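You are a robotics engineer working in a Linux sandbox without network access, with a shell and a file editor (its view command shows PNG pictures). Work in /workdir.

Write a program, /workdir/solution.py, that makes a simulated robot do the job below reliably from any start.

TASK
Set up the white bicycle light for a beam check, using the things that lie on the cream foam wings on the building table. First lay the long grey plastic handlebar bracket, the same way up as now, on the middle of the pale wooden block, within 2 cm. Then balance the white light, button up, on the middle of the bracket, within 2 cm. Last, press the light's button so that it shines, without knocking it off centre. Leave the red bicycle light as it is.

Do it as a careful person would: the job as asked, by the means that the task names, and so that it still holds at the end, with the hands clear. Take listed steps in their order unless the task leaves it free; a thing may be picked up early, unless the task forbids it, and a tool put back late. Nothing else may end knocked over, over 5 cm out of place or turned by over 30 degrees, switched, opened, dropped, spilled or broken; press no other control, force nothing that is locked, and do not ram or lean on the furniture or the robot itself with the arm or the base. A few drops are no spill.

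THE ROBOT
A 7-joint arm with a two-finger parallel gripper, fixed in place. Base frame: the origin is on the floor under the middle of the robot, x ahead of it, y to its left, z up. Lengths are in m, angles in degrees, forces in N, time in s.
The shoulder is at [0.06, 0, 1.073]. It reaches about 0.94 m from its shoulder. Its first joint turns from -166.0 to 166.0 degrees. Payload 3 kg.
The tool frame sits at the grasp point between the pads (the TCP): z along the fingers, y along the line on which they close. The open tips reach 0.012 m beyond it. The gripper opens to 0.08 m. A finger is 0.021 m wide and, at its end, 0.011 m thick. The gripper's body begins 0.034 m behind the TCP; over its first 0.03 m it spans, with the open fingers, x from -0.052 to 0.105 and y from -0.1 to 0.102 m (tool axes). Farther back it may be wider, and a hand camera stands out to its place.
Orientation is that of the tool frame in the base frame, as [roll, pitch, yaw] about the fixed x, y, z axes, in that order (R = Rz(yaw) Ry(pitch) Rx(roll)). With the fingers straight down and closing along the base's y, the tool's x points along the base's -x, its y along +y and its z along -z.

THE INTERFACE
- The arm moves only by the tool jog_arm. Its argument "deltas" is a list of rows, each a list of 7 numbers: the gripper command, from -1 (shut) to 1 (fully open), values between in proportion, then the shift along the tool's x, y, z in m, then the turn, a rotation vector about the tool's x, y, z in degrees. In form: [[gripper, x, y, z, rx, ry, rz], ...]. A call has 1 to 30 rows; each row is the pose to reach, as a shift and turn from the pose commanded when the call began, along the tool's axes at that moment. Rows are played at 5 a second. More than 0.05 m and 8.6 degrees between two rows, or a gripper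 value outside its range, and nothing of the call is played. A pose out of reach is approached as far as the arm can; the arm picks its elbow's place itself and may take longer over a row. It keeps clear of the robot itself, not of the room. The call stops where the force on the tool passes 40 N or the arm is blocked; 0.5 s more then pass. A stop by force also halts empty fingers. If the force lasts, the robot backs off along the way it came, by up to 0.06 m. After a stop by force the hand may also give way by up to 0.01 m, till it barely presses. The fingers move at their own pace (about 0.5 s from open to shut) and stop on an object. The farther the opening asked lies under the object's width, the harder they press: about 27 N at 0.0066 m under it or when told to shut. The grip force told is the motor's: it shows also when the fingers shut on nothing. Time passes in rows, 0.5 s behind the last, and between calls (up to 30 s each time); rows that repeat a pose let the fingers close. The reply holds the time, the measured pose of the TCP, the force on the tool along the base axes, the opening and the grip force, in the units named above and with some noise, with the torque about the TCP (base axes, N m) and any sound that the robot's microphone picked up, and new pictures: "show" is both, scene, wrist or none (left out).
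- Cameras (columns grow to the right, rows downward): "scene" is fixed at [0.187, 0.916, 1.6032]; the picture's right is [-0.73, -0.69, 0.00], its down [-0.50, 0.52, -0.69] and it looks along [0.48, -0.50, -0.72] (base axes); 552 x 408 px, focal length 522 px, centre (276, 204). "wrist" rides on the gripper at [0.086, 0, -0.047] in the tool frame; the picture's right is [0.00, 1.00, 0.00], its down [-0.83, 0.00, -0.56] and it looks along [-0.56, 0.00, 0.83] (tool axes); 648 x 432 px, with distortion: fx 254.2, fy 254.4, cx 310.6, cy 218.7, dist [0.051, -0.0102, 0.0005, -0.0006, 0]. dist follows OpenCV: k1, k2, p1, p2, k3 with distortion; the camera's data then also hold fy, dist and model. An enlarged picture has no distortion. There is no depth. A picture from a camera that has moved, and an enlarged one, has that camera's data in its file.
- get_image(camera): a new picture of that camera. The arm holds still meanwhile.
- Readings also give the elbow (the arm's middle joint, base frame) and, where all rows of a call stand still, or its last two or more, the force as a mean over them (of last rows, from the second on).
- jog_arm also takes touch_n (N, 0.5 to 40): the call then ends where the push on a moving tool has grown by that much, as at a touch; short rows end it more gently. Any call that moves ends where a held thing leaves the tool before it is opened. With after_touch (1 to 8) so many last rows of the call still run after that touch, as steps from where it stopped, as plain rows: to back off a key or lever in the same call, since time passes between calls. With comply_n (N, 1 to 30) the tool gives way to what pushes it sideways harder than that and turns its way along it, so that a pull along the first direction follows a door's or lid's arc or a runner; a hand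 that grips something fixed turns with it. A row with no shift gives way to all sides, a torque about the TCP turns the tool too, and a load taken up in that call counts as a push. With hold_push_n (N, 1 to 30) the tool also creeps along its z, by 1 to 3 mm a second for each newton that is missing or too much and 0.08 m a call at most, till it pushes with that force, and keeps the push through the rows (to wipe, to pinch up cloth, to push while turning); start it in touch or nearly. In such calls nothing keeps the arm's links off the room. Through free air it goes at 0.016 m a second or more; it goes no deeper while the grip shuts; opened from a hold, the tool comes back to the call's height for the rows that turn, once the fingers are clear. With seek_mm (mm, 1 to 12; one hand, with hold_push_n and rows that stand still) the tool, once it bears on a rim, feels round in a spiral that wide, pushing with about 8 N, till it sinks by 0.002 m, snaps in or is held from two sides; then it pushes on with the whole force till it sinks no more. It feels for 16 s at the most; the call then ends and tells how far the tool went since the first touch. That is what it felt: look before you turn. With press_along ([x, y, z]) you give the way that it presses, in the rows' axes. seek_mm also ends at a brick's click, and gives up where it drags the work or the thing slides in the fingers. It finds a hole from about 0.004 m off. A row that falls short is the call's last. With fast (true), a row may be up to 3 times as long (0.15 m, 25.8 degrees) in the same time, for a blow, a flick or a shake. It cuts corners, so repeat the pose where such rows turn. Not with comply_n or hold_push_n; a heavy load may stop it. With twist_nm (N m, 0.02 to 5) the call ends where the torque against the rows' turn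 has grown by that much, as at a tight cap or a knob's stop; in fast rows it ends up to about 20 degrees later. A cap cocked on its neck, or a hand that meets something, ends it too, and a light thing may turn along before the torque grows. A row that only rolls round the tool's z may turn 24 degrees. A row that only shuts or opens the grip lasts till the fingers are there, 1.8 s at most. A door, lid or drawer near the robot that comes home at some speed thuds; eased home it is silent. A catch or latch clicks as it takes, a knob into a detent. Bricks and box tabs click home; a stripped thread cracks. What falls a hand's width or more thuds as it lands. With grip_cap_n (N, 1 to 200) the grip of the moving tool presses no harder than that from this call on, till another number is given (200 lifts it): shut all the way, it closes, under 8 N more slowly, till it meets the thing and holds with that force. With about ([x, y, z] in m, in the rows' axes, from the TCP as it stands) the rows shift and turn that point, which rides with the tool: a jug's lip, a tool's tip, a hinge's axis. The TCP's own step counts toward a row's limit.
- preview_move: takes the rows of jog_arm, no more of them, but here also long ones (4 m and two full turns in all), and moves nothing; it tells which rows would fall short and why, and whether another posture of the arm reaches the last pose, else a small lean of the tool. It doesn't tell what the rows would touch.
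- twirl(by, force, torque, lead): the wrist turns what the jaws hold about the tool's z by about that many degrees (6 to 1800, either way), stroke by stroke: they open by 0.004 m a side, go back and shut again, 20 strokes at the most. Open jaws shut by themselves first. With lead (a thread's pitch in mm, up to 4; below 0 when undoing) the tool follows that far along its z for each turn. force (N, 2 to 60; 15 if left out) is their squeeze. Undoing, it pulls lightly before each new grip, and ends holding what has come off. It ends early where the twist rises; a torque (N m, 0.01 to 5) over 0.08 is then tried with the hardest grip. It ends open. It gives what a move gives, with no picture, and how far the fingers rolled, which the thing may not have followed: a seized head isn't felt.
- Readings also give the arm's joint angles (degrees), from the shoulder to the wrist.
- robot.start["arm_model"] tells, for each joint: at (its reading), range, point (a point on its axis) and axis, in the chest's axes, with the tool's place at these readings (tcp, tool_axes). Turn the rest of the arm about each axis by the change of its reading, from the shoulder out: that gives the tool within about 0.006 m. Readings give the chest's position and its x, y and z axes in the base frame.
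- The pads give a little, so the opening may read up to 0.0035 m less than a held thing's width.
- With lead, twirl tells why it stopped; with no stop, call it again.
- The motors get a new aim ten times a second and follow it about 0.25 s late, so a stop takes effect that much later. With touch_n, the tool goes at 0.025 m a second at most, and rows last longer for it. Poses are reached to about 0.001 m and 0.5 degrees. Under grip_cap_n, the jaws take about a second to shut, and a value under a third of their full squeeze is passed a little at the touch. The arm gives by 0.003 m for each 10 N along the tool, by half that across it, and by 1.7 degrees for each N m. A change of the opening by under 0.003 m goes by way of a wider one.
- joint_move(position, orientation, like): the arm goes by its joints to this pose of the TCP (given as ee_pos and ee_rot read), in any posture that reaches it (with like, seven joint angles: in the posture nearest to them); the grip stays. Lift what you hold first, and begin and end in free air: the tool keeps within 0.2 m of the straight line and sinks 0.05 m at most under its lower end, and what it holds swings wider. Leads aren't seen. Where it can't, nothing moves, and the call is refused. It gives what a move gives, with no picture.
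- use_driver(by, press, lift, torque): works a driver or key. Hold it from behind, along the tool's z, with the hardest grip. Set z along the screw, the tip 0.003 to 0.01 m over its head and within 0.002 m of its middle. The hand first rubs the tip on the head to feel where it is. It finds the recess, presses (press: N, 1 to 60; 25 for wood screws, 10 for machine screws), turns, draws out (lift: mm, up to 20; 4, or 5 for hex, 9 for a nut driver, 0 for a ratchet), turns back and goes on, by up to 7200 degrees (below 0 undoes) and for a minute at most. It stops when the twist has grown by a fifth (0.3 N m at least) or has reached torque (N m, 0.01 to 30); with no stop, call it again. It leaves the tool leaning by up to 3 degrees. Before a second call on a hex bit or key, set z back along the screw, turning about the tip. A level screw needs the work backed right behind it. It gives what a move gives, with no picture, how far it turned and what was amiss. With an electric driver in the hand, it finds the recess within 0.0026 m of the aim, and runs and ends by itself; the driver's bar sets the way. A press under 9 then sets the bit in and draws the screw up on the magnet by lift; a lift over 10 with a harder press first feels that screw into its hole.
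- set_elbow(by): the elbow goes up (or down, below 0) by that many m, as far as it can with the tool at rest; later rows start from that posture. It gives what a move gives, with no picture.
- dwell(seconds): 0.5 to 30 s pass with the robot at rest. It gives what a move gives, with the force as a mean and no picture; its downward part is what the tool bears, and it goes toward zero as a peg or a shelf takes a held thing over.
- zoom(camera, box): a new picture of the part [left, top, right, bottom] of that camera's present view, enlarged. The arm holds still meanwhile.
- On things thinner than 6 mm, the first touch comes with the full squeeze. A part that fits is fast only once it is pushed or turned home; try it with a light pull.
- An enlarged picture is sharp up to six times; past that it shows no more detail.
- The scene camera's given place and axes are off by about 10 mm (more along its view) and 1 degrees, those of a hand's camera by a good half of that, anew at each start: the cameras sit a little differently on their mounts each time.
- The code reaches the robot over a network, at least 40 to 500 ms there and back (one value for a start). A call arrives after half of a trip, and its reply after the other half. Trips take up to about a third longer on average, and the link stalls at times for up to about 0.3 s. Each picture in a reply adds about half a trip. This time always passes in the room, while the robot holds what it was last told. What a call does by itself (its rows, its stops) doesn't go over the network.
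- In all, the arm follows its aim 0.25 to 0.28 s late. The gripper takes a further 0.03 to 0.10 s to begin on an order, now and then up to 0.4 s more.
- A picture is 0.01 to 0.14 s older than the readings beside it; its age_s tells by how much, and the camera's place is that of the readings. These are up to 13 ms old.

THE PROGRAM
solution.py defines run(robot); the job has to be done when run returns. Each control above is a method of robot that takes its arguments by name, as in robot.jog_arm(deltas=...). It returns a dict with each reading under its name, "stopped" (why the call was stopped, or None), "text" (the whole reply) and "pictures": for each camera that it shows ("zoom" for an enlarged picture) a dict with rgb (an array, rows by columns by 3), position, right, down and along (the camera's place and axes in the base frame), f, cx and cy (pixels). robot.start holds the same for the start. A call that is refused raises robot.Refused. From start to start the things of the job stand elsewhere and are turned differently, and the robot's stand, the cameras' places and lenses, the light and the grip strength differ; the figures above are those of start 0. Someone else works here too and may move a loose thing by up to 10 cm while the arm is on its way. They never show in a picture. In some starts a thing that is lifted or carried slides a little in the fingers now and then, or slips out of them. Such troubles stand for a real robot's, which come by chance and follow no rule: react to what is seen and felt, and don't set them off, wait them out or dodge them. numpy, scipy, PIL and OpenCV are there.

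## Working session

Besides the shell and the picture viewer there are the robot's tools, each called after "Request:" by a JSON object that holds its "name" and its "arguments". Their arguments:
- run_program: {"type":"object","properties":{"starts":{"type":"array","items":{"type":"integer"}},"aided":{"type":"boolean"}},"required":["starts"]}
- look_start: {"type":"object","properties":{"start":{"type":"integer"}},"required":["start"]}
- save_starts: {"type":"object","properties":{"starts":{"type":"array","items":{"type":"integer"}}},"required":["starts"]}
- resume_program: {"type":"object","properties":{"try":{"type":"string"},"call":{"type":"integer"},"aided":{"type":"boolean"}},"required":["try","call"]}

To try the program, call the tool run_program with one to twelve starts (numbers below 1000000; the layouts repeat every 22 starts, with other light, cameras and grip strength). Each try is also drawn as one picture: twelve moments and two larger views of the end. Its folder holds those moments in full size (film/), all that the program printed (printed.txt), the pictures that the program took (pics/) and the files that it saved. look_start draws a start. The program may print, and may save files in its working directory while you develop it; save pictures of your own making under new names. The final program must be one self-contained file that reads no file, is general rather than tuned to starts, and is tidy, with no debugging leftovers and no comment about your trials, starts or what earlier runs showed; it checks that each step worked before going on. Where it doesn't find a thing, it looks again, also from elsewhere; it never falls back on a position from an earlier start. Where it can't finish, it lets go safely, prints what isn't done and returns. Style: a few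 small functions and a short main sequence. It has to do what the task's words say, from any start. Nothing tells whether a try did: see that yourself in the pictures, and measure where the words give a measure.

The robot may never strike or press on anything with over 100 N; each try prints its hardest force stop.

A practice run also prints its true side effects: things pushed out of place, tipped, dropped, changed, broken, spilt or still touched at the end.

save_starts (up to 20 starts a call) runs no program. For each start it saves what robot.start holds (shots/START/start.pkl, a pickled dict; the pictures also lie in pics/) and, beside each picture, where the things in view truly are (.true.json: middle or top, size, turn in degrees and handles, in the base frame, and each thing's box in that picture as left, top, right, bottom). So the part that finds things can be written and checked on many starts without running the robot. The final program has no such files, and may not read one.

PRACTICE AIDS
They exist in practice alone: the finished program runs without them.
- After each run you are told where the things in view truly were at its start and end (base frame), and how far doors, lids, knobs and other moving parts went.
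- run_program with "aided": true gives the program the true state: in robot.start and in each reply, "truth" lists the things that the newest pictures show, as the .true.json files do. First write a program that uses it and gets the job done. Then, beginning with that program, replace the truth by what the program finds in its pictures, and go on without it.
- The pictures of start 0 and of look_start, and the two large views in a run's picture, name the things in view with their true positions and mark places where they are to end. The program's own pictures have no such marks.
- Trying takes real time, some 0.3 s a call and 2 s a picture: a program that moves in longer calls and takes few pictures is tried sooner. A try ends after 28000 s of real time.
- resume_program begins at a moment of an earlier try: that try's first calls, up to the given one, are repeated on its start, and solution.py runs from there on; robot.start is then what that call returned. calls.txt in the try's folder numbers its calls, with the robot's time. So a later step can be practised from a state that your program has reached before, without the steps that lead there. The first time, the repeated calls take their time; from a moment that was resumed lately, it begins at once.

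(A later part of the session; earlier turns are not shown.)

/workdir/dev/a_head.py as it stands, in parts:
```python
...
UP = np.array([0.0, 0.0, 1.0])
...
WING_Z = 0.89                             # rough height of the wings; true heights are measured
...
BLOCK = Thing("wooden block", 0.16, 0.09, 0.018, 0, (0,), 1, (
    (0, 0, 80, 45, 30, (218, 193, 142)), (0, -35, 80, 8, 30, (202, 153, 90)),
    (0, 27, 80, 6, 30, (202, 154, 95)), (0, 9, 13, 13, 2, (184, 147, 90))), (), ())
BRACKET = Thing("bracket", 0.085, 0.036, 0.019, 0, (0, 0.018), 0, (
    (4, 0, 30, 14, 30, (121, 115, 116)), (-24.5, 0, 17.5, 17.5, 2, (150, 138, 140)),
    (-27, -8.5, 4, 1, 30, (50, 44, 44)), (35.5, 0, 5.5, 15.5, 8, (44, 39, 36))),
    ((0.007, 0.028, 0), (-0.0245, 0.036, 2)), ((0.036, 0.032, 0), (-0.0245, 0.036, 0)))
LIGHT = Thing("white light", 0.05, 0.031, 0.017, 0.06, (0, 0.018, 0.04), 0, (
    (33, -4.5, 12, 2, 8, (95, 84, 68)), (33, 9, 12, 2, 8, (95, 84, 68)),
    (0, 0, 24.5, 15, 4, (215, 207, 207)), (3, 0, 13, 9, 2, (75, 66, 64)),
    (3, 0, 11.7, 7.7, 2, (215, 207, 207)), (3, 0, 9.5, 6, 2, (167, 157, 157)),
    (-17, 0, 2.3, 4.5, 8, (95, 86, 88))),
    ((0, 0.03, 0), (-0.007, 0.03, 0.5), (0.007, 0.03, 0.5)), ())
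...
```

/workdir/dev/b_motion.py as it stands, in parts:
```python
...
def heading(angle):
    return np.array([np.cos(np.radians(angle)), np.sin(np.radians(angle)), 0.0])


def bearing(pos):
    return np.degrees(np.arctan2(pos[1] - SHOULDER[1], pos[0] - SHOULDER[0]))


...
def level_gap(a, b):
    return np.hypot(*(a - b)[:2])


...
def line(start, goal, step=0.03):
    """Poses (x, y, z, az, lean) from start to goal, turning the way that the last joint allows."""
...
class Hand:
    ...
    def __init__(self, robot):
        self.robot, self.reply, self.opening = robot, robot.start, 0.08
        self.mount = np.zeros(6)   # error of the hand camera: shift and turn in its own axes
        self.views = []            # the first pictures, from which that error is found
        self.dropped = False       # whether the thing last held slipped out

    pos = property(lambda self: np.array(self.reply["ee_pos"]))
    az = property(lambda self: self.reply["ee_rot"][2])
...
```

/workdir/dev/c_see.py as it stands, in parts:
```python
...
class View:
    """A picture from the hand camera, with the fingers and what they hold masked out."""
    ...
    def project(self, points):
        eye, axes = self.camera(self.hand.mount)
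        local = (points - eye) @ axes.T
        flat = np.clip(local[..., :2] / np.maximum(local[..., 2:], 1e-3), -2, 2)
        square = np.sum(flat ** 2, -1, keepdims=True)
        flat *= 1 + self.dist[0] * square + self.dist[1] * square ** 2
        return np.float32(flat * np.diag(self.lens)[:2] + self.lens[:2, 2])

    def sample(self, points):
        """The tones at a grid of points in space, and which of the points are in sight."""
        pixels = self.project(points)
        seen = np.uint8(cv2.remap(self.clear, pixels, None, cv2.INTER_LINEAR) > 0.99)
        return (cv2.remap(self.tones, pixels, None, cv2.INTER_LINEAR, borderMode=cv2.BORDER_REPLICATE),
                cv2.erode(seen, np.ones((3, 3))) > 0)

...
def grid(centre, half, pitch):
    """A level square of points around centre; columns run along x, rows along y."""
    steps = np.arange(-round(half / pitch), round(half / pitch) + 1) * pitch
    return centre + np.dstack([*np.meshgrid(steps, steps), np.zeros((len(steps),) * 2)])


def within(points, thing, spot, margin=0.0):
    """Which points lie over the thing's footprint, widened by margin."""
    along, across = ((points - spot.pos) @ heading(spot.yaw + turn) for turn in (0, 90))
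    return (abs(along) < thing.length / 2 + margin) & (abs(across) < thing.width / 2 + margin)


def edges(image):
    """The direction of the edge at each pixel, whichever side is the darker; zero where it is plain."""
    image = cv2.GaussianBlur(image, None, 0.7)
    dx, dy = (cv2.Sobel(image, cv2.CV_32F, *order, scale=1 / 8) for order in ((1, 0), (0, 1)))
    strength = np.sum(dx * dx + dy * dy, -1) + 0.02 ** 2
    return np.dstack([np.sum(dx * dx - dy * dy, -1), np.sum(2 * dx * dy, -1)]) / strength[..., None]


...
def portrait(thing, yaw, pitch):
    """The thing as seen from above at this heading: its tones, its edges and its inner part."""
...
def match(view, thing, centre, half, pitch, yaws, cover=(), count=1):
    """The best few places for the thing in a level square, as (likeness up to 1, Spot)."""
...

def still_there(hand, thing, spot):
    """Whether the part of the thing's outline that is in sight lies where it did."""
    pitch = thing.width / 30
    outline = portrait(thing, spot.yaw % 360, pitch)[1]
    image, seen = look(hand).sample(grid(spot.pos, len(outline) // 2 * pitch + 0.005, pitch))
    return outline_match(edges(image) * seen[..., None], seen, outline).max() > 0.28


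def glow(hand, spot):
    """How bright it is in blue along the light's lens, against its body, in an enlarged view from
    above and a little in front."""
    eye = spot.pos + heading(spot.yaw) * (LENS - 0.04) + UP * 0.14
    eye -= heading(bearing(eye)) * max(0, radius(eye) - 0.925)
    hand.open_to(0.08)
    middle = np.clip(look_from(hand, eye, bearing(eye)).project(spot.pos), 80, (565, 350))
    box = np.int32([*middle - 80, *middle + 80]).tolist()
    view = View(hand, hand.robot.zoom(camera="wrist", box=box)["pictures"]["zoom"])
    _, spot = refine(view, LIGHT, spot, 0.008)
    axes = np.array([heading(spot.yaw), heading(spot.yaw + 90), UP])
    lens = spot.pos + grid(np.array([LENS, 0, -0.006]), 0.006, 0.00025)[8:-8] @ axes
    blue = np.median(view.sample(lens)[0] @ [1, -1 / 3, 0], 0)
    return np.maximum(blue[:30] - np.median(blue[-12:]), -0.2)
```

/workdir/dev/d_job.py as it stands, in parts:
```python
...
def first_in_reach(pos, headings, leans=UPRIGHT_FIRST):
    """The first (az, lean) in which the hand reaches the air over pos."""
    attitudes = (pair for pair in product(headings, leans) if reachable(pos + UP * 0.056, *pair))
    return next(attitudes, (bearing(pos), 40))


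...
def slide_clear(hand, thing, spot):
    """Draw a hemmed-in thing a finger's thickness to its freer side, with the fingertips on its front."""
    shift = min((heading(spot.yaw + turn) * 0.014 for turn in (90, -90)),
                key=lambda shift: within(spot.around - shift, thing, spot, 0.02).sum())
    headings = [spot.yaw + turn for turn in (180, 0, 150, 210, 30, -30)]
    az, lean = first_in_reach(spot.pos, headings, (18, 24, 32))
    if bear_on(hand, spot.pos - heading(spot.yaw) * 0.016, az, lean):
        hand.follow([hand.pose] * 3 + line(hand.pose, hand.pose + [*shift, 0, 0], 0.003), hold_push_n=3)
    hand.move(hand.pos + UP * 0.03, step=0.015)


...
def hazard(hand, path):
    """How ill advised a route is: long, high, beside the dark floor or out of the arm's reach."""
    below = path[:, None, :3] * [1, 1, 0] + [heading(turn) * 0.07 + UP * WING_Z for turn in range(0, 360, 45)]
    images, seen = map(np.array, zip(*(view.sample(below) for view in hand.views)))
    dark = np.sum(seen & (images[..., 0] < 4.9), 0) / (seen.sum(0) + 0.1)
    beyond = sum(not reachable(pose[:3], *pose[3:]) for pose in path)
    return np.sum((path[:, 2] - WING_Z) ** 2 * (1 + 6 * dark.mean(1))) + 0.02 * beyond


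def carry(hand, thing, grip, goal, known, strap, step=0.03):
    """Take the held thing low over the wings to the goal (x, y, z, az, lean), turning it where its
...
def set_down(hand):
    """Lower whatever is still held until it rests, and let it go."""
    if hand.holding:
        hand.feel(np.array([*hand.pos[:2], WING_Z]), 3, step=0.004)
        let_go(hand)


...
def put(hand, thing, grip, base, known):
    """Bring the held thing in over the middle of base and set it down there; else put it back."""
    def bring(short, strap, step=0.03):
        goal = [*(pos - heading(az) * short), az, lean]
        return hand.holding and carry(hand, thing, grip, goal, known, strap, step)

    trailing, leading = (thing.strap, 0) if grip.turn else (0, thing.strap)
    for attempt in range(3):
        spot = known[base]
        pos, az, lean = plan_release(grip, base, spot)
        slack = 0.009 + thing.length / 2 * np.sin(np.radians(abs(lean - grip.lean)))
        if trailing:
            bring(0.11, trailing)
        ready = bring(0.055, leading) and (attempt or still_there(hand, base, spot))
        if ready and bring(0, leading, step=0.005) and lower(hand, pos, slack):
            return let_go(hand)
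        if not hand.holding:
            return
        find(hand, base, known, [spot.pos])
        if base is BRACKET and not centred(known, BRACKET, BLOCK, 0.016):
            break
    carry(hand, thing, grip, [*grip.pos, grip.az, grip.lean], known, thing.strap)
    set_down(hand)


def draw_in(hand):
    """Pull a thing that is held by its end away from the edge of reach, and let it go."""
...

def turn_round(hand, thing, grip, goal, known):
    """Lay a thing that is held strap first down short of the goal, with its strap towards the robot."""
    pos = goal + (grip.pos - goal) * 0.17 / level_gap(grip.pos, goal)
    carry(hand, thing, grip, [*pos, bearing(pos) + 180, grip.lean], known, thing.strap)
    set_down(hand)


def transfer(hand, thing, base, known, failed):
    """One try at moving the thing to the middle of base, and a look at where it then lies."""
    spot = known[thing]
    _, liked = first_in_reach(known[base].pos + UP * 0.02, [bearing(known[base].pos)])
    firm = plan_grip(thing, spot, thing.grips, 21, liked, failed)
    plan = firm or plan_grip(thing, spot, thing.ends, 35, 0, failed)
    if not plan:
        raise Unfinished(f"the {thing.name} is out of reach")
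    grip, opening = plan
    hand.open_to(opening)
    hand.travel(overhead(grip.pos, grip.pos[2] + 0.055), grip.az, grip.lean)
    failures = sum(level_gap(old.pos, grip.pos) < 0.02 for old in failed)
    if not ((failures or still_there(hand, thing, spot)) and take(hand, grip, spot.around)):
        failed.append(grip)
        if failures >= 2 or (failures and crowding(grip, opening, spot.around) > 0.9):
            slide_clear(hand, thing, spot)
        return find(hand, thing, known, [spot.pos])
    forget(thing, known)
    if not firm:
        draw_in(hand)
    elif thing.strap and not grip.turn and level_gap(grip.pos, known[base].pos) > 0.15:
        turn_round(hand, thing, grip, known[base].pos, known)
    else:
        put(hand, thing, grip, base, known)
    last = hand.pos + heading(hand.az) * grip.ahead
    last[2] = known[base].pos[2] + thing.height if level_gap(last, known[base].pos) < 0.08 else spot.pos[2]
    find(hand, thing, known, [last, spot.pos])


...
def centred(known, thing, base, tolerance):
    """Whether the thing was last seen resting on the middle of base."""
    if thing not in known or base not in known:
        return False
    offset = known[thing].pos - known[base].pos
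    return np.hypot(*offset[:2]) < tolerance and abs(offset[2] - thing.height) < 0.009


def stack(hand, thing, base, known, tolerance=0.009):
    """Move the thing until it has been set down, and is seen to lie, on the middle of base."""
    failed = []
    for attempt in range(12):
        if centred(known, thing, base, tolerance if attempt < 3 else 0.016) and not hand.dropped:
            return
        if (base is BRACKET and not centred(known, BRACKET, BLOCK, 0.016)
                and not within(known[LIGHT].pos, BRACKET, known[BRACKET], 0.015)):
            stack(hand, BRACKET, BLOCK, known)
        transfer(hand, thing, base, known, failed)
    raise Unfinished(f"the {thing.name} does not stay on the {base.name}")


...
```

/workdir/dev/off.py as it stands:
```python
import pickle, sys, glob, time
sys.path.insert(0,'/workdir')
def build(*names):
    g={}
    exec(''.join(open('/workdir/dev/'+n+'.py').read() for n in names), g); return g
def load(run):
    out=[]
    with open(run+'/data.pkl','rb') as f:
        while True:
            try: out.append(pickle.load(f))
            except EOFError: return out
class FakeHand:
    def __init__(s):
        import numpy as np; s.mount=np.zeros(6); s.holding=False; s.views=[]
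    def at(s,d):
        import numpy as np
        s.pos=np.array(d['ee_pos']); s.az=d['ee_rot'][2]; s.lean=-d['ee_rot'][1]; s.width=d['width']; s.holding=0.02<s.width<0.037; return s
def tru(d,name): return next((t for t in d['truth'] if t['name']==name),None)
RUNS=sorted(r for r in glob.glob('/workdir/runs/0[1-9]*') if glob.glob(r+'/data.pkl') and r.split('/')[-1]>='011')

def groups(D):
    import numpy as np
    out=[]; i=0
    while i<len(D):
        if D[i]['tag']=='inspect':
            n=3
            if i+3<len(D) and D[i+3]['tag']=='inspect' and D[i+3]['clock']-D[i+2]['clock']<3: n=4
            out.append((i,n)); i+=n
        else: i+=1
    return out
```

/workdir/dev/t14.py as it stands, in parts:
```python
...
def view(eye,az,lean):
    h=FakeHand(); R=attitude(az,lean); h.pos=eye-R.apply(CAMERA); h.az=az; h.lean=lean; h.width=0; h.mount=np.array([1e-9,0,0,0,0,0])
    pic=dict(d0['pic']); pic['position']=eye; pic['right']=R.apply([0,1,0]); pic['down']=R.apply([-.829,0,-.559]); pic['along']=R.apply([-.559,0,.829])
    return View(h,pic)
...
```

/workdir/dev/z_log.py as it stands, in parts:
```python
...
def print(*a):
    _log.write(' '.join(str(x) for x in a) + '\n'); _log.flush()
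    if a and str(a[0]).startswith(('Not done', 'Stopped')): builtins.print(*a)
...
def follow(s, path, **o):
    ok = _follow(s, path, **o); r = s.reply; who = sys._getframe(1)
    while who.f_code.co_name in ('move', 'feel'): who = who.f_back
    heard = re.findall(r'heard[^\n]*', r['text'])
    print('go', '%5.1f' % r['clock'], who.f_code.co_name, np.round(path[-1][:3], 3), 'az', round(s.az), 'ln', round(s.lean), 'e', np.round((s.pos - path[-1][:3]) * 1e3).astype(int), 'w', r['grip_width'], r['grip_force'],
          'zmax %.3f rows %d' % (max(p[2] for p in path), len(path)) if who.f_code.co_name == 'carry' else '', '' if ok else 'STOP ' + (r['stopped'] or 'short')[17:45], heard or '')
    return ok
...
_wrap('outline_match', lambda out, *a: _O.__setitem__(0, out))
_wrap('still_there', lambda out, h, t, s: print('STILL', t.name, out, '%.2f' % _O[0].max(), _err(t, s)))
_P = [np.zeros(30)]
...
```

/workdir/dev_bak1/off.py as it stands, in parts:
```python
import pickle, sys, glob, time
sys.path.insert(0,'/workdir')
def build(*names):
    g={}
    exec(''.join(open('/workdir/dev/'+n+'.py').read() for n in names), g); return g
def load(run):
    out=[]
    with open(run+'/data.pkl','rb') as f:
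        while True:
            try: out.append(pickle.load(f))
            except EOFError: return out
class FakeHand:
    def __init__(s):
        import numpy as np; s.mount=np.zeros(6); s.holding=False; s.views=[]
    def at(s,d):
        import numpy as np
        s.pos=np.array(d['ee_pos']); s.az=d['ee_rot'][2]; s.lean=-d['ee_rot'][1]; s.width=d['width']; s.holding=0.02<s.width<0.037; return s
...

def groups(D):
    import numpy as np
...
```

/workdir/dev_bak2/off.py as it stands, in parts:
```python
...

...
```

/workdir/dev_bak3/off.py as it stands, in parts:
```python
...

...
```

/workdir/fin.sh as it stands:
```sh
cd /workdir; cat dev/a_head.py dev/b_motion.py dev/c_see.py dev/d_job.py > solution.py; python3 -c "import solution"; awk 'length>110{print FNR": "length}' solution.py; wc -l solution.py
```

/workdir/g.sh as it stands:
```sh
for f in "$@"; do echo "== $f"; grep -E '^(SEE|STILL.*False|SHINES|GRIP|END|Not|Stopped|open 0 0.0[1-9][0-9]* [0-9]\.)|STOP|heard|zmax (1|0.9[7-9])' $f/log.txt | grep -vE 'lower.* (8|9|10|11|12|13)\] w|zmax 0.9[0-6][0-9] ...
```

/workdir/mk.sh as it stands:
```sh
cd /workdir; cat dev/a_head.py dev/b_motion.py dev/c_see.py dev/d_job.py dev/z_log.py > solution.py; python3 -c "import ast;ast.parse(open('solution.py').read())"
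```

```bash
cd /workdir; python3 - <<'E'
def sub(p,*pairs):
    s=open(p).read()
    for a,b in pairs:
        assert s.count(a)==1,a
        s=s.replace(a,b)
    open(p,'w').write(s)
sub('dev/c_see.py',('''def still_there(hand, thing, spot):
    """Whether the part of the thing's outline that is in sight lies where it did."""''','''def still_there(hand, thing, spot, share):
    """Whether this share of the thing's outline, as far as it is in sight, lies where it did."""'''),
('seen, outline).max() > 0.28','seen, outline).max() > share'),
('def glow(','''def darkness(hand, points):
    """For a grid of points, what share of the first pictures shows the dark floor there, not a wing."""
    below = points * [1, 1, 0] + UP * WING_Z
    images, seen = map(np.array, zip(*(view.sample(below) for view in hand.views)))
    return np.sum(seen & (images[..., 0] < 4.9), 0) / (seen.sum(0) + 0.1)


def glow('''))
sub('dev/b_motion.py',('''        self.dropped = False       # whether the thing last held slipped out
''','''        self.dropped = False       # whether the thing last held slipped out
        self.sources = {}          # where each thing was first picked up
'''))
s=open('dev/d_job.py').read()
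sub('dev/d_job.py',(s[s.index('    below = path[:, None'):s.index('    beyond = sum(not')],
'''    dark = darkness(hand, path[:, None, :3] + [heading(turn) * 0.07 for turn in range(0, 360, 45)])
'''),
(s[s.index('    """Draw a hemmed-in'):s.index('    headings = [spot.yaw + turn for turn in (180')],
'''    """Draw a hemmed-in thing a little towards free wing, with the edge of the fingertips on its front."""
    def dislike(shift):
        beyond = grid(spot.pos + shift * (1 + 0.04 / np.linalg.norm(shift)), 0.02, 0.005)
        close, struck = (within(spot.around - shift, thing, spot, margin).sum() for margin in (0.014, 0))
        return np.tanh(close / 20) + 2 * np.tanh(struck / 10) + 8 * darkness(hand, beyond).mean()

    shifts = [heading(spot.yaw + turn) * (0.014 if turn % 180 else 0.05) for turn in (90, 270, 0, 180)]
'''),
('''        hand.follow([hand.pose] * 3 + line(hand.pose, hand.pose + [*shift, 0, 0], 0.003), hold_push_n=3)
''','''        goal = hand.pose + [*min(shifts, key=dislike), 0, 0]
        hand.follow([hand.pose] * 3 + line(hand.pose, goal, 0.003), hold_push_n=3)
'''),
('''        ready = bring(0.055, leading) and (attempt or still_there(hand, base, spot))
''','''        ready = bring(0.055, leading) and (attempt or still_there(hand, base, spot, share))
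'''),
('''    trailing, leading = (thing.strap, 0) if grip.turn else (0, thing.strap)
''','''    trailing, leading = (thing.strap, 0) if grip.turn else (0, thing.strap)
    share = 0.3 if base is BLOCK else 0.6   # the pale block's edges are faint
'''),
('still_there(hand, thing, spot))','still_there(hand, thing, spot, 0.45))'),
(s[s.index('def turn_round'):s.index('def transfer')],'''def lay_down(hand, thing, grip, pos, known):
    """Lay the held thing down on the wing at pos, with its strap towards the robot."""
    carry(hand, thing, grip, [*pos, bearing(pos) + 180 - grip.turn, grip.lean], known, thing.strap)
    set_down(hand)


'''),
('''    spot = known[thing]
    _, liked = first_in_reach(known[base].pos + UP * 0.02, [bearing(known[base].pos)])
''','''    spot, goal = known[thing], known[base].pos
    _, liked = first_in_reach(goal + UP * 0.02, [bearing(goal)])
'''),
('''    if not firm:
        draw_in(hand)
    elif thing.strap and not grip.turn and level_gap(grip.pos, known[base].pos) > 0.15:
        turn_round(hand, thing, grip, known[base].pos, known)
''','''    source, distance = hand.sources.setdefault(thing, grip.pos), level_gap(grip.pos, goal)
    if not firm:
        draw_in(hand)
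    elif base is BRACKET and not centred(known, BRACKET, BLOCK, 0.016):   # clear the way for the bracket
        lay_down(hand, thing, grip, source, known)
    elif thing.strap and not grip.turn and distance > 0.15:               # held strap first: turn it round
        lay_down(hand, thing, grip, goal + (grip.pos - goal) * 0.17 / distance, known)
'''),
('''        if (base is BRACKET and not centred(known, BRACKET, BLOCK, 0.016)
                and not within(known[LIGHT].pos, BRACKET, known[BRACKET], 0.015)):
''','''        if (base is BRACKET and not centred(known, BRACKET, BLOCK, 0.016)
                and all(level_gap(known[LIGHT].pos, known[other].pos) > 0.08 for other in (BRACKET, BLOCK))):
'''))
sub('dev/z_log.py',("lambda out, h, t, s: print('STILL'","lambda out, h, t, s, sh: print('STILL'"))
E
cd dev; cat > t32.py <<'E'
from off import *
import cv2, numpy as np
G=build('a_head','b_motion','c_see','d_job'); globals().update(G)
ims=[]
for run,p in (('040_start2',(.782,.369)),('040_start27',(.518,.274)),('039_start21',(.751,.459)),('039_start5',(.641,.346)),('037_start12',(.6,.4)),('037_start18',(.6,.4))):
    D=load('/workdir/runs/'+run); h=FakeHand(); h.mount=D[-1]['mount']
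    h.views=[View(h.at(d),d['pic']) for d in D[:14]]
    pts=grid(np.array([*p,0]),0.2,0.002)
    dk=darkness(h,pts)
    images, seen = map(np.array, zip(*(v.sample(pts+UP*WING_Z) for v in h.views)))
    mean=(images[...,0]*seen).sum(0)/(seen.sum(0)+1e-6)
    im=np.vstack([np.clip((mean-4.2)/1.5,0,1)[::-1],dk[::-1]]); im=cv2.cvtColor(np.uint8(im*255),cv2.COLOR_GRAY2BGR)
    for y in (100,301): cv2.circle(im,(100,y),3,(0,0,255),-1)
    ims.append(im)
cv2.imwrite('/workdir/v/a.png',np.hstack(ims))
E
python3 t32.py
```

```text
(no output)
```

View /workdir/v/a.png

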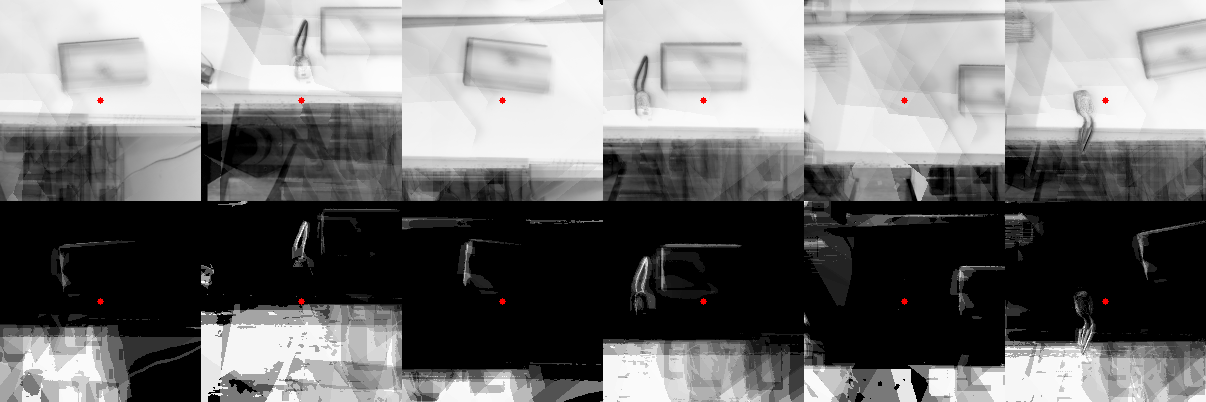

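```bash
cd /workdir; cat dev/a_head.py dev/b_motion.py dev/c_see.py dev/d_job.py dev/z_log.py dev/x7.py > solution.py; python3 -c "import ast;ast.parse(open('solution.py').read())"
```

```text
(no output)
```

Request:
{"name": "run_program", "arguments": {"starts": [2,27], "aided": true}}

```text
start 2: the program ran to its end; ended at 1010 s after 534 calls; force stops 0; side effects: none; picture: runs/041_start2/film.png
truly, at the start (base frame, m): handlebar bracket middle [0.454, 0.7, 0.902], turned -90.0 degrees; spruce block middle [0.779, 0.436, 0.901], turned -176.0 degrees; white bicycle light middle [0.451, 0.473, 0.898], turned -146.0 degrees; white light button middle [0.448, 0.472, 0.908], slid to -0.0 (shut 0.0, open 0.001); blue battery pack middle [0.293, 0.379, 0.915], turned -96.0 degrees; rubber strap middle [0.403, 0.446, 0.894], turned to 0.2 degrees (shut -85.0, open 85.0); balance lead middle [0.202, 0.374, 0.911], turned to -0.1 degrees (shut -80.0, open 80.0); foam wing middle [0.289, 0.482, 0.884], turned -90.0 degrees; red battery lead middle [0.214, 0.395, 0.9], turned to -0.5 degrees (shut -70.0, open 70.0); black battery lead middle [0.179, 0.416, 0.902], turned to 0.0 degrees (shut -80.0, open 80.0); red battery lead middle [0.149, 0.414, 0.925], turned to -0.0 degrees (shut -80.0, open 80.0)
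truly, at the end (base frame, m): handlebar bracket middle [0.778, 0.449, 0.92], turned -154.0 degrees; spruce block middle [0.784, 0.456, 0.9], turned -176.0 degrees; white bicycle light middle [0.767, 0.448, 0.94], turned -155.0 degrees; white light button middle [0.764, 0.448, 0.949], slid to -0.0 (shut 0.0, open 0.001); rubber strap middle [0.716, 0.429, 0.934], turned to 5.1 degrees (shut -85.0, open 85.0); rubber strap middle [0.727, 0.681, 0.896], turned to 0.2 degrees (shut -85.0, open 85.0); red light button middle [0.675, 0.7, 0.91], slid to -0.0 (shut 0.0, open 0.001); red bicycle light middle [0.672, 0.7, 0.9], turned 0.0 degrees; foam wing middle [0.289, 0.482, 0.884], turned -90.0 degrees; white battery pack middle [0.344, 0.54, 0.904], turned -88.0 degrees; blue battery pack middle [0.293, 0.379, 0.915], turned -96.0 degrees; fibreboard building board middle [0.373, 0.605, 0.874], turned -90.0 degrees; black battery lead middle [0.263, 0.529, 0.892], turned to -0.5 degrees (shut -70.0, open 70.0)
truly, parts that move: white light button slides from 0 (shut) to 1 (open) mm: -0 at the start, -0 to -0 on the way, -0 at the end; rubber strap turns from -85 (shut) to 85 (open) degrees: 0.2 at the start, 0.1 to 0.2 on the way, 0.1 at the end; balance lead turns from -80 (shut) to 80 (open) degrees: -0.1 at the start, -0.9 to -0 on the way, -0 at the end; red battery lead turns from -70 (shut) to 70 (open) degrees: -0.5 at the start, -0.6 to -0.5 on the way, -0.6 at the end; black battery lead turns from -80 (shut) to 80 (open) degrees: 0 at the start, 0 to 0 on the way, 0 at the end; red battery lead turns from -80 (shut) to 80 (open) degrees: -0 at the start, -0 to -0 on the way, -0 at the end; balance lead turns from -80 (shut) to 80 (open) degrees: -0.9 at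 the start, -0.9 to -0.9 on the way, -0.9 at the end; black battery lead turns from -80 (shut) to 80 (open) degrees: 0 at the start, 0 to 0 on the way, 0 at the end
Stopped: the white light does not stay on the bracket
Not done: the white light is not switched on.

start 27: the program ran to its end; ended at 539 s after 300 calls; force stops 0; side effects: none; picture: runs/041_start27/film.png
truly, at the start (base frame, m): handlebar bracket middle [0.491, 0.633, 0.903], turned -90.0 degrees; spruce block middle [0.64, 0.41, 0.9], turned 0.0 degrees; white bicycle light middle [0.523, 0.338, 0.902], turned 97.0 degrees; white light button middle [0.522, 0.342, 0.912], slid to -0.0 (shut 0.0, open 0.001); rubber strap middle [0.52, 0.392, 0.894], turned to 0.2 degrees (shut -85.0, open 85.0); blue battery pack middle [0.293, 0.329, 0.915], turned -96.0 degrees; foam wing middle [0.289, 0.432, 0.884], turned -90.0 degrees; black battery lead middle [0.217, 0.331, 0.898], turned to -0.3 degrees (shut -70.0, open 70.0); balance lead middle [0.202, 0.324, 0.911], turned to -0.1 degrees (shut -80.0, open 80.0)
truly, at the end (base frame, m): handlebar bracket middle [0.634, 0.414, 0.919], turned -150.0 degrees; spruce block middle [0.632, 0.42, 0.899], turned -1.0 degrees; white bicycle light middle [0.644, 0.411, 0.938], turned -147.0 degrees; white light button middle [0.641, 0.409, 0.947], slid to -0.0 (shut 0.0, open 0.001); rubber strap middle [0.597, 0.385, 0.937], turned to -11.3 degrees (shut -85.0, open 85.0); foam wing middle [0.289, 0.432, 0.884], turned -90.0 degrees; white battery pack middle [0.344, 0.49, 0.904], turned -88.0 degrees; blue battery pack middle [0.293, 0.329, 0.915], turned -96.0 degrees; red bicycle light middle [0.672, 0.65, 0.9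], turned 0.0 degrees; black battery lead middle [0.263, 0.479, 0.892], turned to -0.5 degrees (shut -70.0, open 70.0); fibreboard building board middle [0.373, 0.555, 0.874], turned -90.0 degrees; rubber strap middle [0.727, 0.631, 0.896], turned to 0.2 degrees (shut -85.0, open 85.0); blue battery pack middle [0.303, 0.607, 0.914], turned -94.0 degrees; balance lead middle [0.227, 0.485, 0.898], turned to -2.7 degrees (shut -80.0, open 80.0); red battery lead middle [0.214, 0.345, 0.9], turned to -0.6 degrees (shut -70.0, open 70.0); black battery lead middle [0.217, 0.331, 0.898], turned to -1.5 degrees (shut -70.0, open 70.0)
truly, parts that move: white light button slides from 0 (shut) to 1 (open) mm: -0 at the start, -0 to -0 on the way, -0 at the end; rubber strap turns from -85 (shut) to 85 (open) degrees: 0.2 at the start, -17.1 to 0.2 on the way, -17.1 at the end; black battery lead turns from -70 (shut) to 70 (open) degrees: -0.3 at the start, -0.5 to -0.1 on the way, -0.5 at the end; balance lead turns from -80 (shut) to 80 (open) degrees: -0.1 at the start, -2.7 to -0.1 on the way, -2.7 at the end; black battery lead turns from -70 (shut) to 70 (open) degrees: -0.4 at the start, -0.5 to -0.4 on the way, -0.5 at the end; balance lead turns from -80 (shut) to 80 (open) degrees: -0.9 at the start, -2.1 to -0.9 on the way, -2.1 at the end; red battery lead turns from -70 (shut) to 70 (open) degrees: -0.5 at the start, -0.6 to -0.2 on the way, -0.6 at the end; black battery lead turns from -70 (shut) to 70 (open) degrees: -0.3 at the start, -1.5 to -0.3 on the way, -1.5 at the end
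```

```bash
cd /workdir; sh g.sh runs/041*; grep -h '^SIGHT' runs/041*/log.txt runs/040_start27/log.txt
```

```text
== runs/041_start2
SEE woode 74 [2 2 0] -2;SEE white 89 [1 2 0] 0;SEE brack 84 [1 2 0] 0
GRIP [.455 .695 .909] az 436 skew -14 turn 180 lean 20 liked 14;put [.776 .371 .924] az 2 ln 20 e [1 0 3] w .0271 36.6 TOUCH ;END drop bracket ([.78, .372, .906], -179.0, 'TILT', 3);SEE brack 83 [0 2 -2] -1 | woode 85 [.782 .445 .91 ] 184 err [2 -1 0] 0
GRIP [.773 .37 .91 ] az 353 skew -7 turn 180 lean 15 crowd .78 liked 14;take [.773 .37 .91 ] az -7 ln 15 e [0 0 15] w .0465 .0 TOUCH ;SEE brack 83 [0 2 0] 1 | woode 86 [.782 .447 .91 ] 184 err [1 0 1] 0
GRIP [.773 .374 .912] az 369 skew 7 turn 180 lean 10 crowd .97 liked 14;take [.773 .374 .912] az 9 ln 10 e [-1 0 13] w .0465 .0 TOUCH ;END before slide bracket ([.78, .372, .906], -179.0, 'TILT', 3);bear_on [.801 .375 .924] az 2 ln 18 e [1 -1 7] w .0 24.7 TOUCH ;slide_clear [.852 .376 .931] az 2 ln 18 e [-15 -1 0] w .0 24.4 STOP ;slide_clear [.836 .375 .961] az 2 ln 18 e [0 0 -30] w .0 24.4 STOP ;END after slide bracket ([.81, .375, .906], -179.0, 'TILT', 2);SEE brack 84 [0 2 -2] 0 | woode 86 [.782 .447 .91 ] 184 err [1 -1 1] 0
GRIP [.803 .372 .911] az 346 skew -14 turn 180 lean 25 crowd .75 liked 14;take [.803 .372 .911] az -14 ln 25 e [1 0 15] w .0457 .2 TOUCH ;SEE brack 84 [0 2 -2] 0 | woode 80 [.781 .449 .91 ] 182 err [0 1 1] -2
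GRIP [.835 .372 .911] az 353 skew -7 turn 180 lean 25 crowd .68 liked 14;take [.835 .372 .911] az -7 ln 25 e [2 0 15] w .0538 .0 TOUCH ;SEE brack 84 [1 2 -2] 0 | woode 80 [.783 .451 .91 ] 182 err [1 2 1] -2
GRIP [.805 .372 .91 ] az 360 skew 0 turn 180 lean 15 crowd .39 liked 14;take [.805 .372 .91 ] az 0 ln 15 e [0 0 15] w .0456 .1 TOUCH ;SEE brack 84 [0 2 -2] 0 | woode 80 [.783 .451 .91 ] 182 err [1 2 1] -2
GRIP [.805 .372 .91 ] az 374 skew 14 turn 180 lean 10 crowd .53 liked 14;take [.805 .372 .91 ] az 14 ln 10 e [0 1 14] w .0456 .2 TOUCH ;END before slide bracket ([.811, .374, .906], -180.0, 'TILT', 3);bear_on [.832 .376 .922] az 0 ln 18 e [0 0 9] w .0 27.7 TOUCH ;slide_clear [.883 .376 .931] az 0 ln 18 e [-49 0 0] w .0 27.7 STOP ;slide_clear [.834 .376 .961] az 0 ln 18 e [-1 -1 -12] w .0 28.0 STOP ;END after slide bracket ([.811, .374, .906], -180.0, 'TILT', 3);SEE brack 84 [1 2 -2] 0 | woode 81 [.783 .451 .91 ] 182 err [1 1 1] -2
GRIP [.837 .371 .911] az 367 skew 7 turn 180 lean 20 liked 14;take [.837 .371 .911] az 7 ln 20 e [1 0 15] w .0542 .0 TOUCH ;SEE brack 84 [1 2 -2] 0 | woode 78 [.784 .45 .91 ] 182 err [1 0 1] -2
GRIP [.805 .371 .91 ] az 187 skew 7 turn 0 lean -10 liked 14;carry [.738 .417 .961] az -144 ln -6 e [56 -41 -16] w .0273 36.9 zmax .961 rows 29 STOP ;carry [.787 .441 .961] az -142 ln -6 e [6 -65 -16] w .0273 36.8 zmax .961 rows 24 STOP ;lower [.787 .441 .919] az -142 ln -6 e [2 -56 23] w .0273 37.0 STOP ;SEE brack 82 [1 2 -2] -1 | woode 84 [.784 .451 .91 ] 184 err [1 0 1] 0
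GRIP [.793 .365 .91 ] az 396 skew 0 turn 180 lean 10 liked 14;SEE brack 88 [1 2 1] 0 | woode 79 [.785 .452 .908] 184 err [2 1 -1] 0
GRIP [.452 .475 .906] az 394 skew 0 turn 180 lean 15 liked 16;carry [.789 .388 .998] az 4 ln 14 e [2 -3 -1] w .0289 36.5 zmax .998 rows 13 ;put [.789 .388 .921] az 4 ln 14 e [-1 3 7] w .0289 37.3 TOUCH ;END drop white light ([.79, .392, .903], -174.0, 'TILT', 3);SEE white 84 [2 2 -1] 2 | brack 85 [.778 .448 .928] 206 err [1 2 -1] 0 | woode 81 [.784 .454 .908] 182 err [2 1 -1] -1
GRIP [.792 .394 .912] az 368 skew 0 turn 180 lean 35 crowd 1.00 liked 16;take [.792 .394 .912] az 8 ln 35 e [1 0 21] w .0483 .1 TOUCH ;SEE white 86 [1 2 -1] 2 | brack 81 [.779 .447 .93 ] 206 err [1 0 1] 0 | woode 78 [.783 .453 .91 ] 184 err [1 0 1] 1
GRIP [.791 .394 .91 ] az 368 skew 0 turn 180 lean 15 crowd .99 liked 16;take [.791 .394 .91 ] az 8 ln 15 e [1 1 18] w .0483 .0 TOUCH ;END before slide white light ([.79, .392, .903], -174.0, 'TILT', 3);bear_on [.812 .397 .92 ] az 8 ln 18 e [0 1 6] w .0 28.4 TOUCH ;END after slide white light ([.793, .379, .903], -174.0, 'TILT', 3);SEE white 84 [1 2 1] 0 | brack 81 [.777 .446 .93 ] 206 err [0 -1 1] 0 | woode 81 [.783 .453 .91 ] 184 err [1 -1 1] 1
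GRIP [.788 .377 .912] az 380 skew 14 turn 180 lean 15 crowd .12 liked 16;take [.788 .377 .912] az 20 ln 15 e [-1 0 12] w .0476 .0 TOUCH ;END before slide white light ([.793, .379, .903], -174.0, 'TILT', 3);bear_on [.814 .383 .922] az 6 ln 18 e [1 0 5] w .0001 28.8 TOUCH ;slide_clear [.865 .388 .926] az 6 ln 18 e [-32 -4 0] w .0001 28.8 STOP ;slide_clear [.833 .384 .956] az 6 ln 18 e [0 0 -21] w .0001 29.0 STOP ;END after slide white light ([.806, .38, .903], -174.0, 'TILT', 3);SEE white 86 [0 3 1] 0 | brack 82 [.778 .448 .929] 208 err [1 1 0] 2 | woode 78 [.784 .454 .91 ] 182 err [1 0 1] -1
GRIP [.813 .379 .913] az 359 skew -7 turn 180 lean 25 crowd .46 liked 16;take [.813 .379 .913] az -1 ln 25 e [1 0 13] w .0475 .1 TOUCH ;SEE white 85 [1 2 1] 0 | brack 82 [.778 .448 .928] 206 err [1 1 0] 0 | woode 78 [.784 .454 .91 ] 182 err [1 0 1] -1
GRIP [.815 .379 .912] az 380 skew 14 turn 180 lean 15 crowd .31 liked 16;take [.815 .379 .912] az 20 ln 15 e [1 -1 11] w .0475 .0 TOUCH ;SEE white 86 [1 2 -1] 0 | brack 81 [.778 .448 .928] 206 err [1 1 0] 0 | woode 78 [.784 .456 .908] 182 err [1 2 -1] -2
GRIP [.813 .379 .911] az 345 skew -21 turn 180 lean 20 crowd .46 liked 16;take [.813 .379 .911] az -15 ln 20 e [-1 2 15] w .0529 .0 TOUCH ;END before slide white light ([.806, .38, .903], -174.0, 'TILT', 3);bear_on [.828 .384 .92 ] az 6 ln 18 e [0 0 7] w .0002 25.9 TOUCH ;slide_clear [.877 .39 .926] az 6 ln 18 e [-46 -5 0] w .0002 25.8 STOP ;END after slide white light ([.807, .38, .903], -175.0, 'TILT', 3);SEE white 84 [1 3 -1] 1 | brack 81 [.778 .449 .928] 206 err [1 1 0] 0 | woode 79 [.785 .455 .91 ] 182 err [2 1 1] -2
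GRIP [.808 .379 .91 ] az 359 skew -7 turn 180 lean 15 crowd .53 liked 16;take [.808 .379 .91 ] az -1 ln 15 e [1 1 15] w .048 .0 TOUCH ;END before slide white light ([.807, .381, .903], -175.0, 'TILT', 3);bear_on [.829 .385 .92 ] az 6 ln 18 e [-1 0 7] w .0 28.1 TOUCH ;slide_clear [.878 .39 .926] az 6 ln 18 e [-46 -5 0] w .0 28.3 STOP ;END after slide white light ([.811, .381, .903], -175.0, 'TILT', 3);SEE white 84 [0 2 1] 1 | brack 82 [.779 .449 .928] 206 err [1 1 0] 0 | woode 78 [.786 .455 .908] 184 err [2 0 -1] 0
GRIP [.813 .379 .912] az 380 skew 14 turn 180 lean 15 crowd .22 liked 16;take [.813 .379 .912] az 20 ln 15 e [1 1 13] w .0476 .1 TOUCH ;END before slide white light ([.811, .381, .903], -175.0, 'TILT', 3);bear_on [.832 .385 .922] az 6 ln 18 e [0 1 5] w .0 26.3 TOUCH ;slide_clear [.881 .391 .926] az 6 ln 18 e [-49 -5 0] w .0 25.3 STOP ;slide_clear [.832 .386 .957] az 6 ln 18 e [-1 -1 -23] w .0 25.7 STOP ;END after slide white light ([.811, .381, .903], -175.0, 'TILT', 3);SEE white 83 [1 2 1] 1 | brack 82 [.779 .449 .928] 206 err [1 1 0] 0 | woode 80 [.785 .456 .91 ] 182 err [1 1 1] -2
GRIP [.813 .379 .912] az 193 skew 7 turn 0 lean -15 crowd .46 liked 16;take [.813 .379 .912] az -167 ln -15 e [2 0 13] w .0479 .0 TOUCH ;END before slide white light ([.811, .381, .903], -175.0, 'TILT', 3);END after slide white light ([.811, .381, .903], -175.0, 'TILT', 3);SEE white 82 [2 2 -1] -1 | brack 81 [.779 .45 .928] 206 err [1 1 0] 0 | woode 80 [.786 .457 .908] 182 err [2 1 -1] -2
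GRIP [.813 .379 .91 ] az 177 skew -7 turn 0 lean -15 liked 16;take [.813 .379 .91 ] az 177 ln -15 e [1 -1 15] w .0479 .1 TOUCH ;END before slide white light ([.811, .381, .903], -175.0, 'TILT', 3);bear_on [.834 .384 .92 ] az 4 ln 18 e [-2 -1 7] w .0 27.6 TOUCH ;slide_clear [.882 .387 .926] az 4 ln 18 e [-48 -4 0] w .0 27.3 STOP ;slide_clear [.834 .383 .957] az 4 ln 18 e [-1 1 -23] w .0 27.5 STOP ;END after slide white light ([.813, .38, .903], -176.0, 'TILT', 3);SEE white 82 [1 2 1] 2 | brack 81 [.779 .45 .928] 206 err [1 1 0] 0 | woode 80 [.784 .457 .908] 182 err [0 1 -1] -2
GRIP [.814 .378 .912] az 366 skew 0 turn 180 lean 15 liked 16;STILL bracket False .39 err [1 -10 2] 0;SEE brack 63 [2 2 -2] 0 | woode 70 [.787 .455 .908] 184 err [3 -1 -1] 0;carry [.681 .403 .941] az 26 ln 17 e [-1 0 -1] w .0291 37.3 zmax .991 rows 6 ;lower [.78 .451 .935] az 26 ln 17 e [1 1 19] w .0291 37.0 TOUCH ;lower [.78 .451 .935] az 26 ln 17 e [1 0 19] w .0291 36.9 TOUCH ;lower [.78 .451 .935] az 26 ln 17 e [0 1 19] w .0291 37.0 TOUCH ;SEE white 82 [1 3 -2] 1 | brack 71 [.779 .451 .926] 206 err [1 2 -2] 0 | woode 77 [.784 .458 .906] 182 err [0 2 -3] -2;Stopped: the white light does not stay on the bracket;Not done: the white light is not switched on.;
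== runs/041_start27
SEE woode 80 [1 0 -1] -2;SEE ;SEE side None [0, 0, 0, 0];SEE woode 69 [-2 0 -1] -2;SEE side None [47, 49, 50, 52];SEE woode 66 [0 -2 -1] -2;SEE side None [49, 51, 51, 54];SEE white 62 [-2 -1 0] 5;SEE brack 83 [0 -1 1] 0
GRIP [.491 .625 .908] az 270 skew 0 turn 0 lean 0 liked 0;put [.632 .343 .919] az 178 ln 0 e [2 -1 3] w .0275 33.4 TOUCH ;END drop bracket ([.642, .342, .905], 178.0, 'TILT', 3);SEE brack 85 [0 -1 -1] 0 | woode 86 [.642 .418 .906] -2 err [2 1 -2] -2
GRIP [.634 .337 .91 ] az 344 skew -14 turn 180 lean 10 crowd .68 liked 0;take [.634 .337 .91 ] az -16 ln 10 e [0 1 14] w .0463 .1 TOUCH ;SEE brack 84 [0 -1 -1] 0 | woode 82 [.642 .416 .908] -2 err [1 -2 0] -2
GRIP [.635 .342 .908] az 358 skew 0 turn 180 lean 0 crowd .99 liked 0;take [.635 .342 .908] az -2 ln 0 e [-1 2 14] w .0463 .0 TOUCH ;END before slide bracket ([.642, .342, .905], 178.0, 'TILT', 3);bear_on [.662 .341 .922] az -2 ln 18 e [-2 2 8] w .0001 24.1 TOUCH ;END after slide bracket ([.642, .327, .906], 178.0, 'TILT', 3);SEE (white 43) | brack 84 [.641 .327 .912] 178 err [-1 0 -2] 0 | woode 83 [.642 .417 .908] -2 err [1 -1 0] -2
GRIP [.634 .327 .908] az 372 skew 14 turn 180 lean 0 liked 0;lower [.635 .407 .915] az 30 ln 0 e [0 0 17] w .0268 31.4 TOUCH ;SEE white 64 [0 -1 0] -3 | brack 88 [.642 .41 .928] 210 err [-1 -1 0] -1 | woode 78 [.641 .417 .906] -2 err [0 -1 -2] -2
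GRIP [.521 .337 .908] az 282 skew 0 turn 180 lean 0 liked 0;carry [.639 .353 1. ] az -2 ln 0 e [-1 1 0] w .0294 33.3 zmax 1.000 rows 17 ;put [.639 .353 .917] az -2 ln 0 e [0 1 65] w .0294 32.8 TOUCH ;END drop white light ([.654, .332, .909], -158.0, 'TILT', 87);SEE brack 84 [-1 -2 1] 1 | woode 74 [.631 .417 .908] -2 err [0 -1 0] -1;SEE side (array([.653, .33 , .92 ]), 292, 'err [-1 -2 -4] 90 tilt 87') [70, 70, 81, 81];bear_on [.652 .333 .93 ] az -68 ln 24 e [0 1 9] w .0 26.0 TOUCH ;SEE white 87 [0 -1 0] 0 | brack 71 [.632 .407 .928] 210 err [-1 -4 1] 1 | woode 61 [.63 .411 .91 ] 178 err [-1 -7 2] 179
GRIP [.644 .338 .91 ] az 384 skew 14 turn 180 lean 15 crowd .31 liked 0;take [.644 .338 .91 ] az 24 ln 15 e [0 -1 9] w .0477 .1 TOUCH ;SEE white 84 [-1 -1 0] 0 | brack 73 [.633 .409 .928] 208 err [-1 -3 1] -2 | woode 76 [.631 .418 .908] -2 err [-1 -1 0] -1
GRIP [.642 .338 .908] az 356 skew -14 turn 180 lean 0 liked 0;take [.642 .338 .908] az -4 ln 0 e [1 1 -1] w .0476 .0 TOUCH ;lower [.636 .407 .935] az 30 ln 0 e [1 1 7] w .0285 33.3 TOUCH ;SEE white 91 [0 -1 0] -1 | woode 74 [.632 .42 .906] -2 err [0 0 -2] -1;SHINES .01;click'];SHINES .42;SEE white 91 [0 -1 0] -1 | woode 74 [.633 .419 .906] -2 err [1 -1 -2] -1;
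SIGHT wooden block [0.767 0.438] [0.782 0.354] [0.308 0.659]
SIGHT white light [0.453 0.468] [0.842 0.414]
SIGHT bracket [0.456 0.703] [0.721 0.673] [0.238 0.83 ]
SIGHT wooden block [0.641 0.41 ] [0.637 0.329] [0.637 0.491]
SIGHT white light [ 0.656 -0.101] [0.581 0.379] [0.697 0.378]
SIGHT white light [0.522 0.337] [0.582 0.378] [0.697 0.376]
SIGHT bracket [0.491 0.633] [0.718 0.631] [0.28  0.625]
SIGHT wooden block [0.641 0.41 ] [0.637 0.329] [0.295 0.779]
SIGHT white light [ 0.649 -0.055] [0.583 0.379] [0.376 0.496]
SIGHT white light [0.521 0.338] [0.583 0.38 ] [0.698 0.376]
SIGHT bracket [0.49  0.634] [0.717 0.63 ] [0.281 0.625]
SIGHT white light [0.554 0.357] [0.583 0.447] [0.7   0.384]
SIGHT wooden block [0.642 0.425] [0.66 0.51] [0.303 0.508]
SIGHT wooden block [0.647 0.51 ] [0.584 0.51 ] [0.299 0.5  ]
SIGHT wooden block [0.641 0.419] [0.641 0.514] [0.609 0.32 ]
SIGHT wooden block [0.642 0.424] [0.619 0.51 ] [0.308 0.509]
SIGHT bracket [0.517 0.277] [0.612 0.255] [0.259 0.329]
SIGHT bracket [0.613 0.256] [0.719 0.627] [0.26  0.329]
```

```bash
cd /workdir/dev; cat > t33.py <<'E'
from off import *
import cv2, numpy as np
G=build('a_head','b_motion','c_see','d_job'); globals().update(G)
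D=load('/workdir/runs/041_start27'); h=FakeHand(); h.mount=D[-1]['mount']
V=[View(h.at(d),d['pic']) for d in D[:7]]
ims=[]
for v in V:
    im=v.picture['rgb'].copy()
    for p,c in (((.523,.338,.91),(0,255,0)),((.656,-.101,.907),(255,0,0))):
        cv2.circle(im,tuple(np.int32(v.project(np.array(p)))),28,c,1)
    pos=np.array([.523,.338,.907])
    print(level_gap(v.eye,pos).round(2), v.sample(grid(pos,0.0155,0.005))[1].all(), [round(match(v,LIGHT,pos+UP*dz,0.012,LIGHT.width/20,range(85,110,5))[0][0],2) for dz in (0,.004)])
    ims.append(cv2.resize(im,None,fx=.66,fy=.66,interpolation=cv2.INTER_AREA))
ims+=[ims[0]*0]*2
cv2.imwrite('/workdir/v/a.png',np.vstack([np.hstack(ims[i:i+3]) for i in (0,3,6)])[...,::-1])
E
python3 t33.py
```

```text
0.16 True [np.float64(0.01), np.float64(0.02)]
0.09 False [np.float32(0.46), np.float32(0.46)]
0.35 True [np.float64(0.6), np.float64(0.61)]
0.43 False [np.float32(0.0), np.float32(0.0)]
0.25 False [np.float32(0.21), np.float32(0.18)]
0.14 False [np.float32(0.0), np.float32(0.0)]
0.24 False [np.float64(0.1), np.float64(-0.01)]
```

View /workdir/v/a.png

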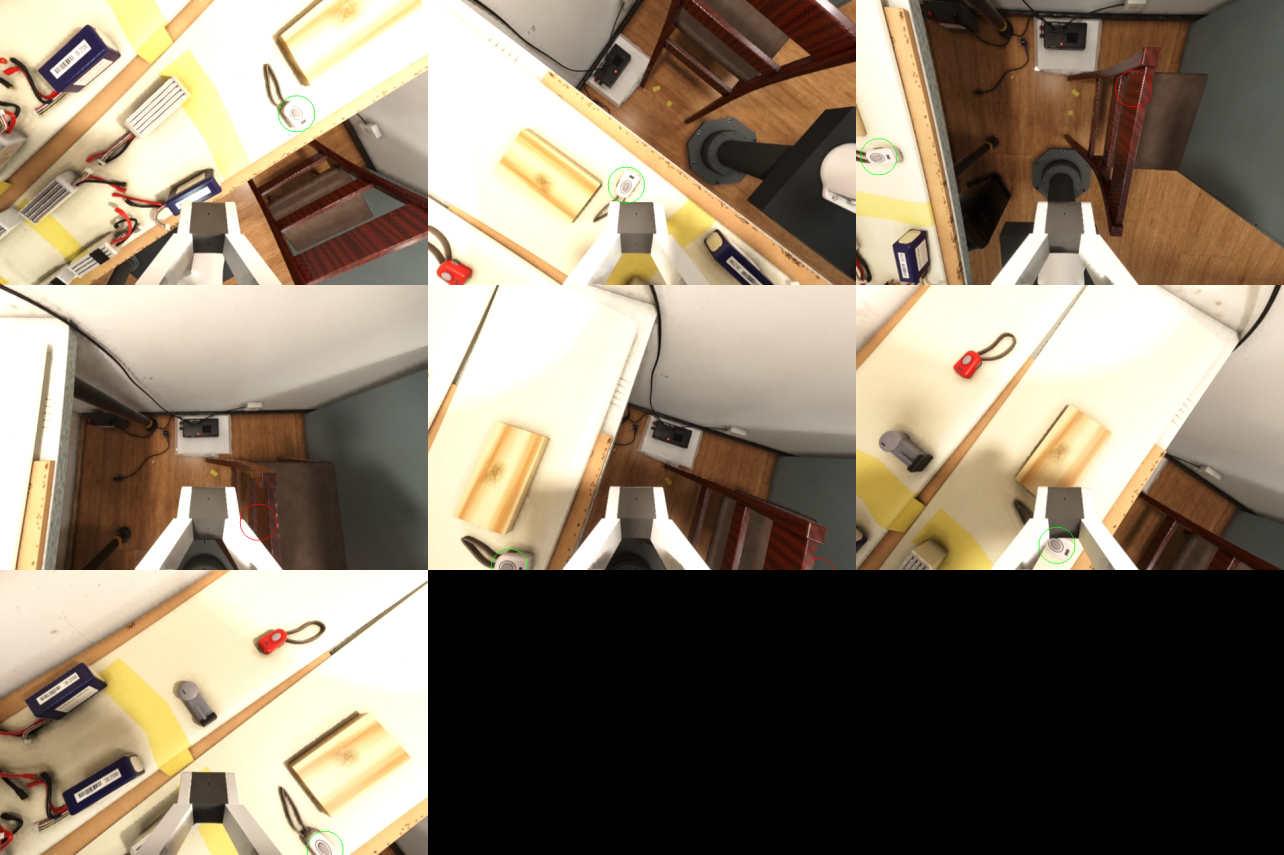

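```bash
cd /workdir/dev; cat > t34.py <<'E'
from off import *
import cv2, numpy as np
G=build('a_head','b_motion','c_see','d_job'); globals().update(G)
D=load('/workdir/runs/041_start27'); h=FakeHand(); h.mount=D[-1]['mount']
V=[View(h.at(d),d['pic']) for d in D[:7]]
pos=np.array([.523,.338,.911]); ims=[]
for v in V[:3]:
    pts=grid(pos,0.045,0.0003); ims.append(cv2.remap(v.picture['rgb'],v.project(pts),None,cv2.INTER_CUBIC))
    print([(round(float(s),2),sp.pos.round(3),sp.yaw) for s,sp in match(v,LIGHT,pos,0.03,LIGHT.width/20,range(0,360,10),count=3)])
    p=LIGHT.width/20; m,e,inner=portrait(LIGHT,100,p); im,seen=v.sample(grid(pos,len(m)//2*p,p)); f=edges(im)
    print('outline',(f*e).sum()/(e*e).sum())
m=portrait(LIGHT,97,0.0003)[0]
cv2.imwrite('/workdir/v/a.png',np.hstack(ims)[...,::-1])
E
python3 t34.py
```

```text
[(0.01, array([0.515, 0.347, 0.911]), 100), (0.39, array([0.521, 0.336, 0.911]), 100), (0.28, array([0.517, 0.349, 0.911]), 280)]
outline 0.44401246
[(0.45, array([0.526, 0.338, 0.911]), 90), (0.33, array([0.525, 0.327, 0.911]), 100), (0.26, array([0.528, 0.321, 0.911]), 190)]
outline 0.7174527
[(0.61, array([0.525, 0.338, 0.911]), 90), (0.34, array([0.528, 0.315, 0.911]), 100), (0.36, array([0.525, 0.327, 0.911]), 100)]
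outline 0.5823205
```

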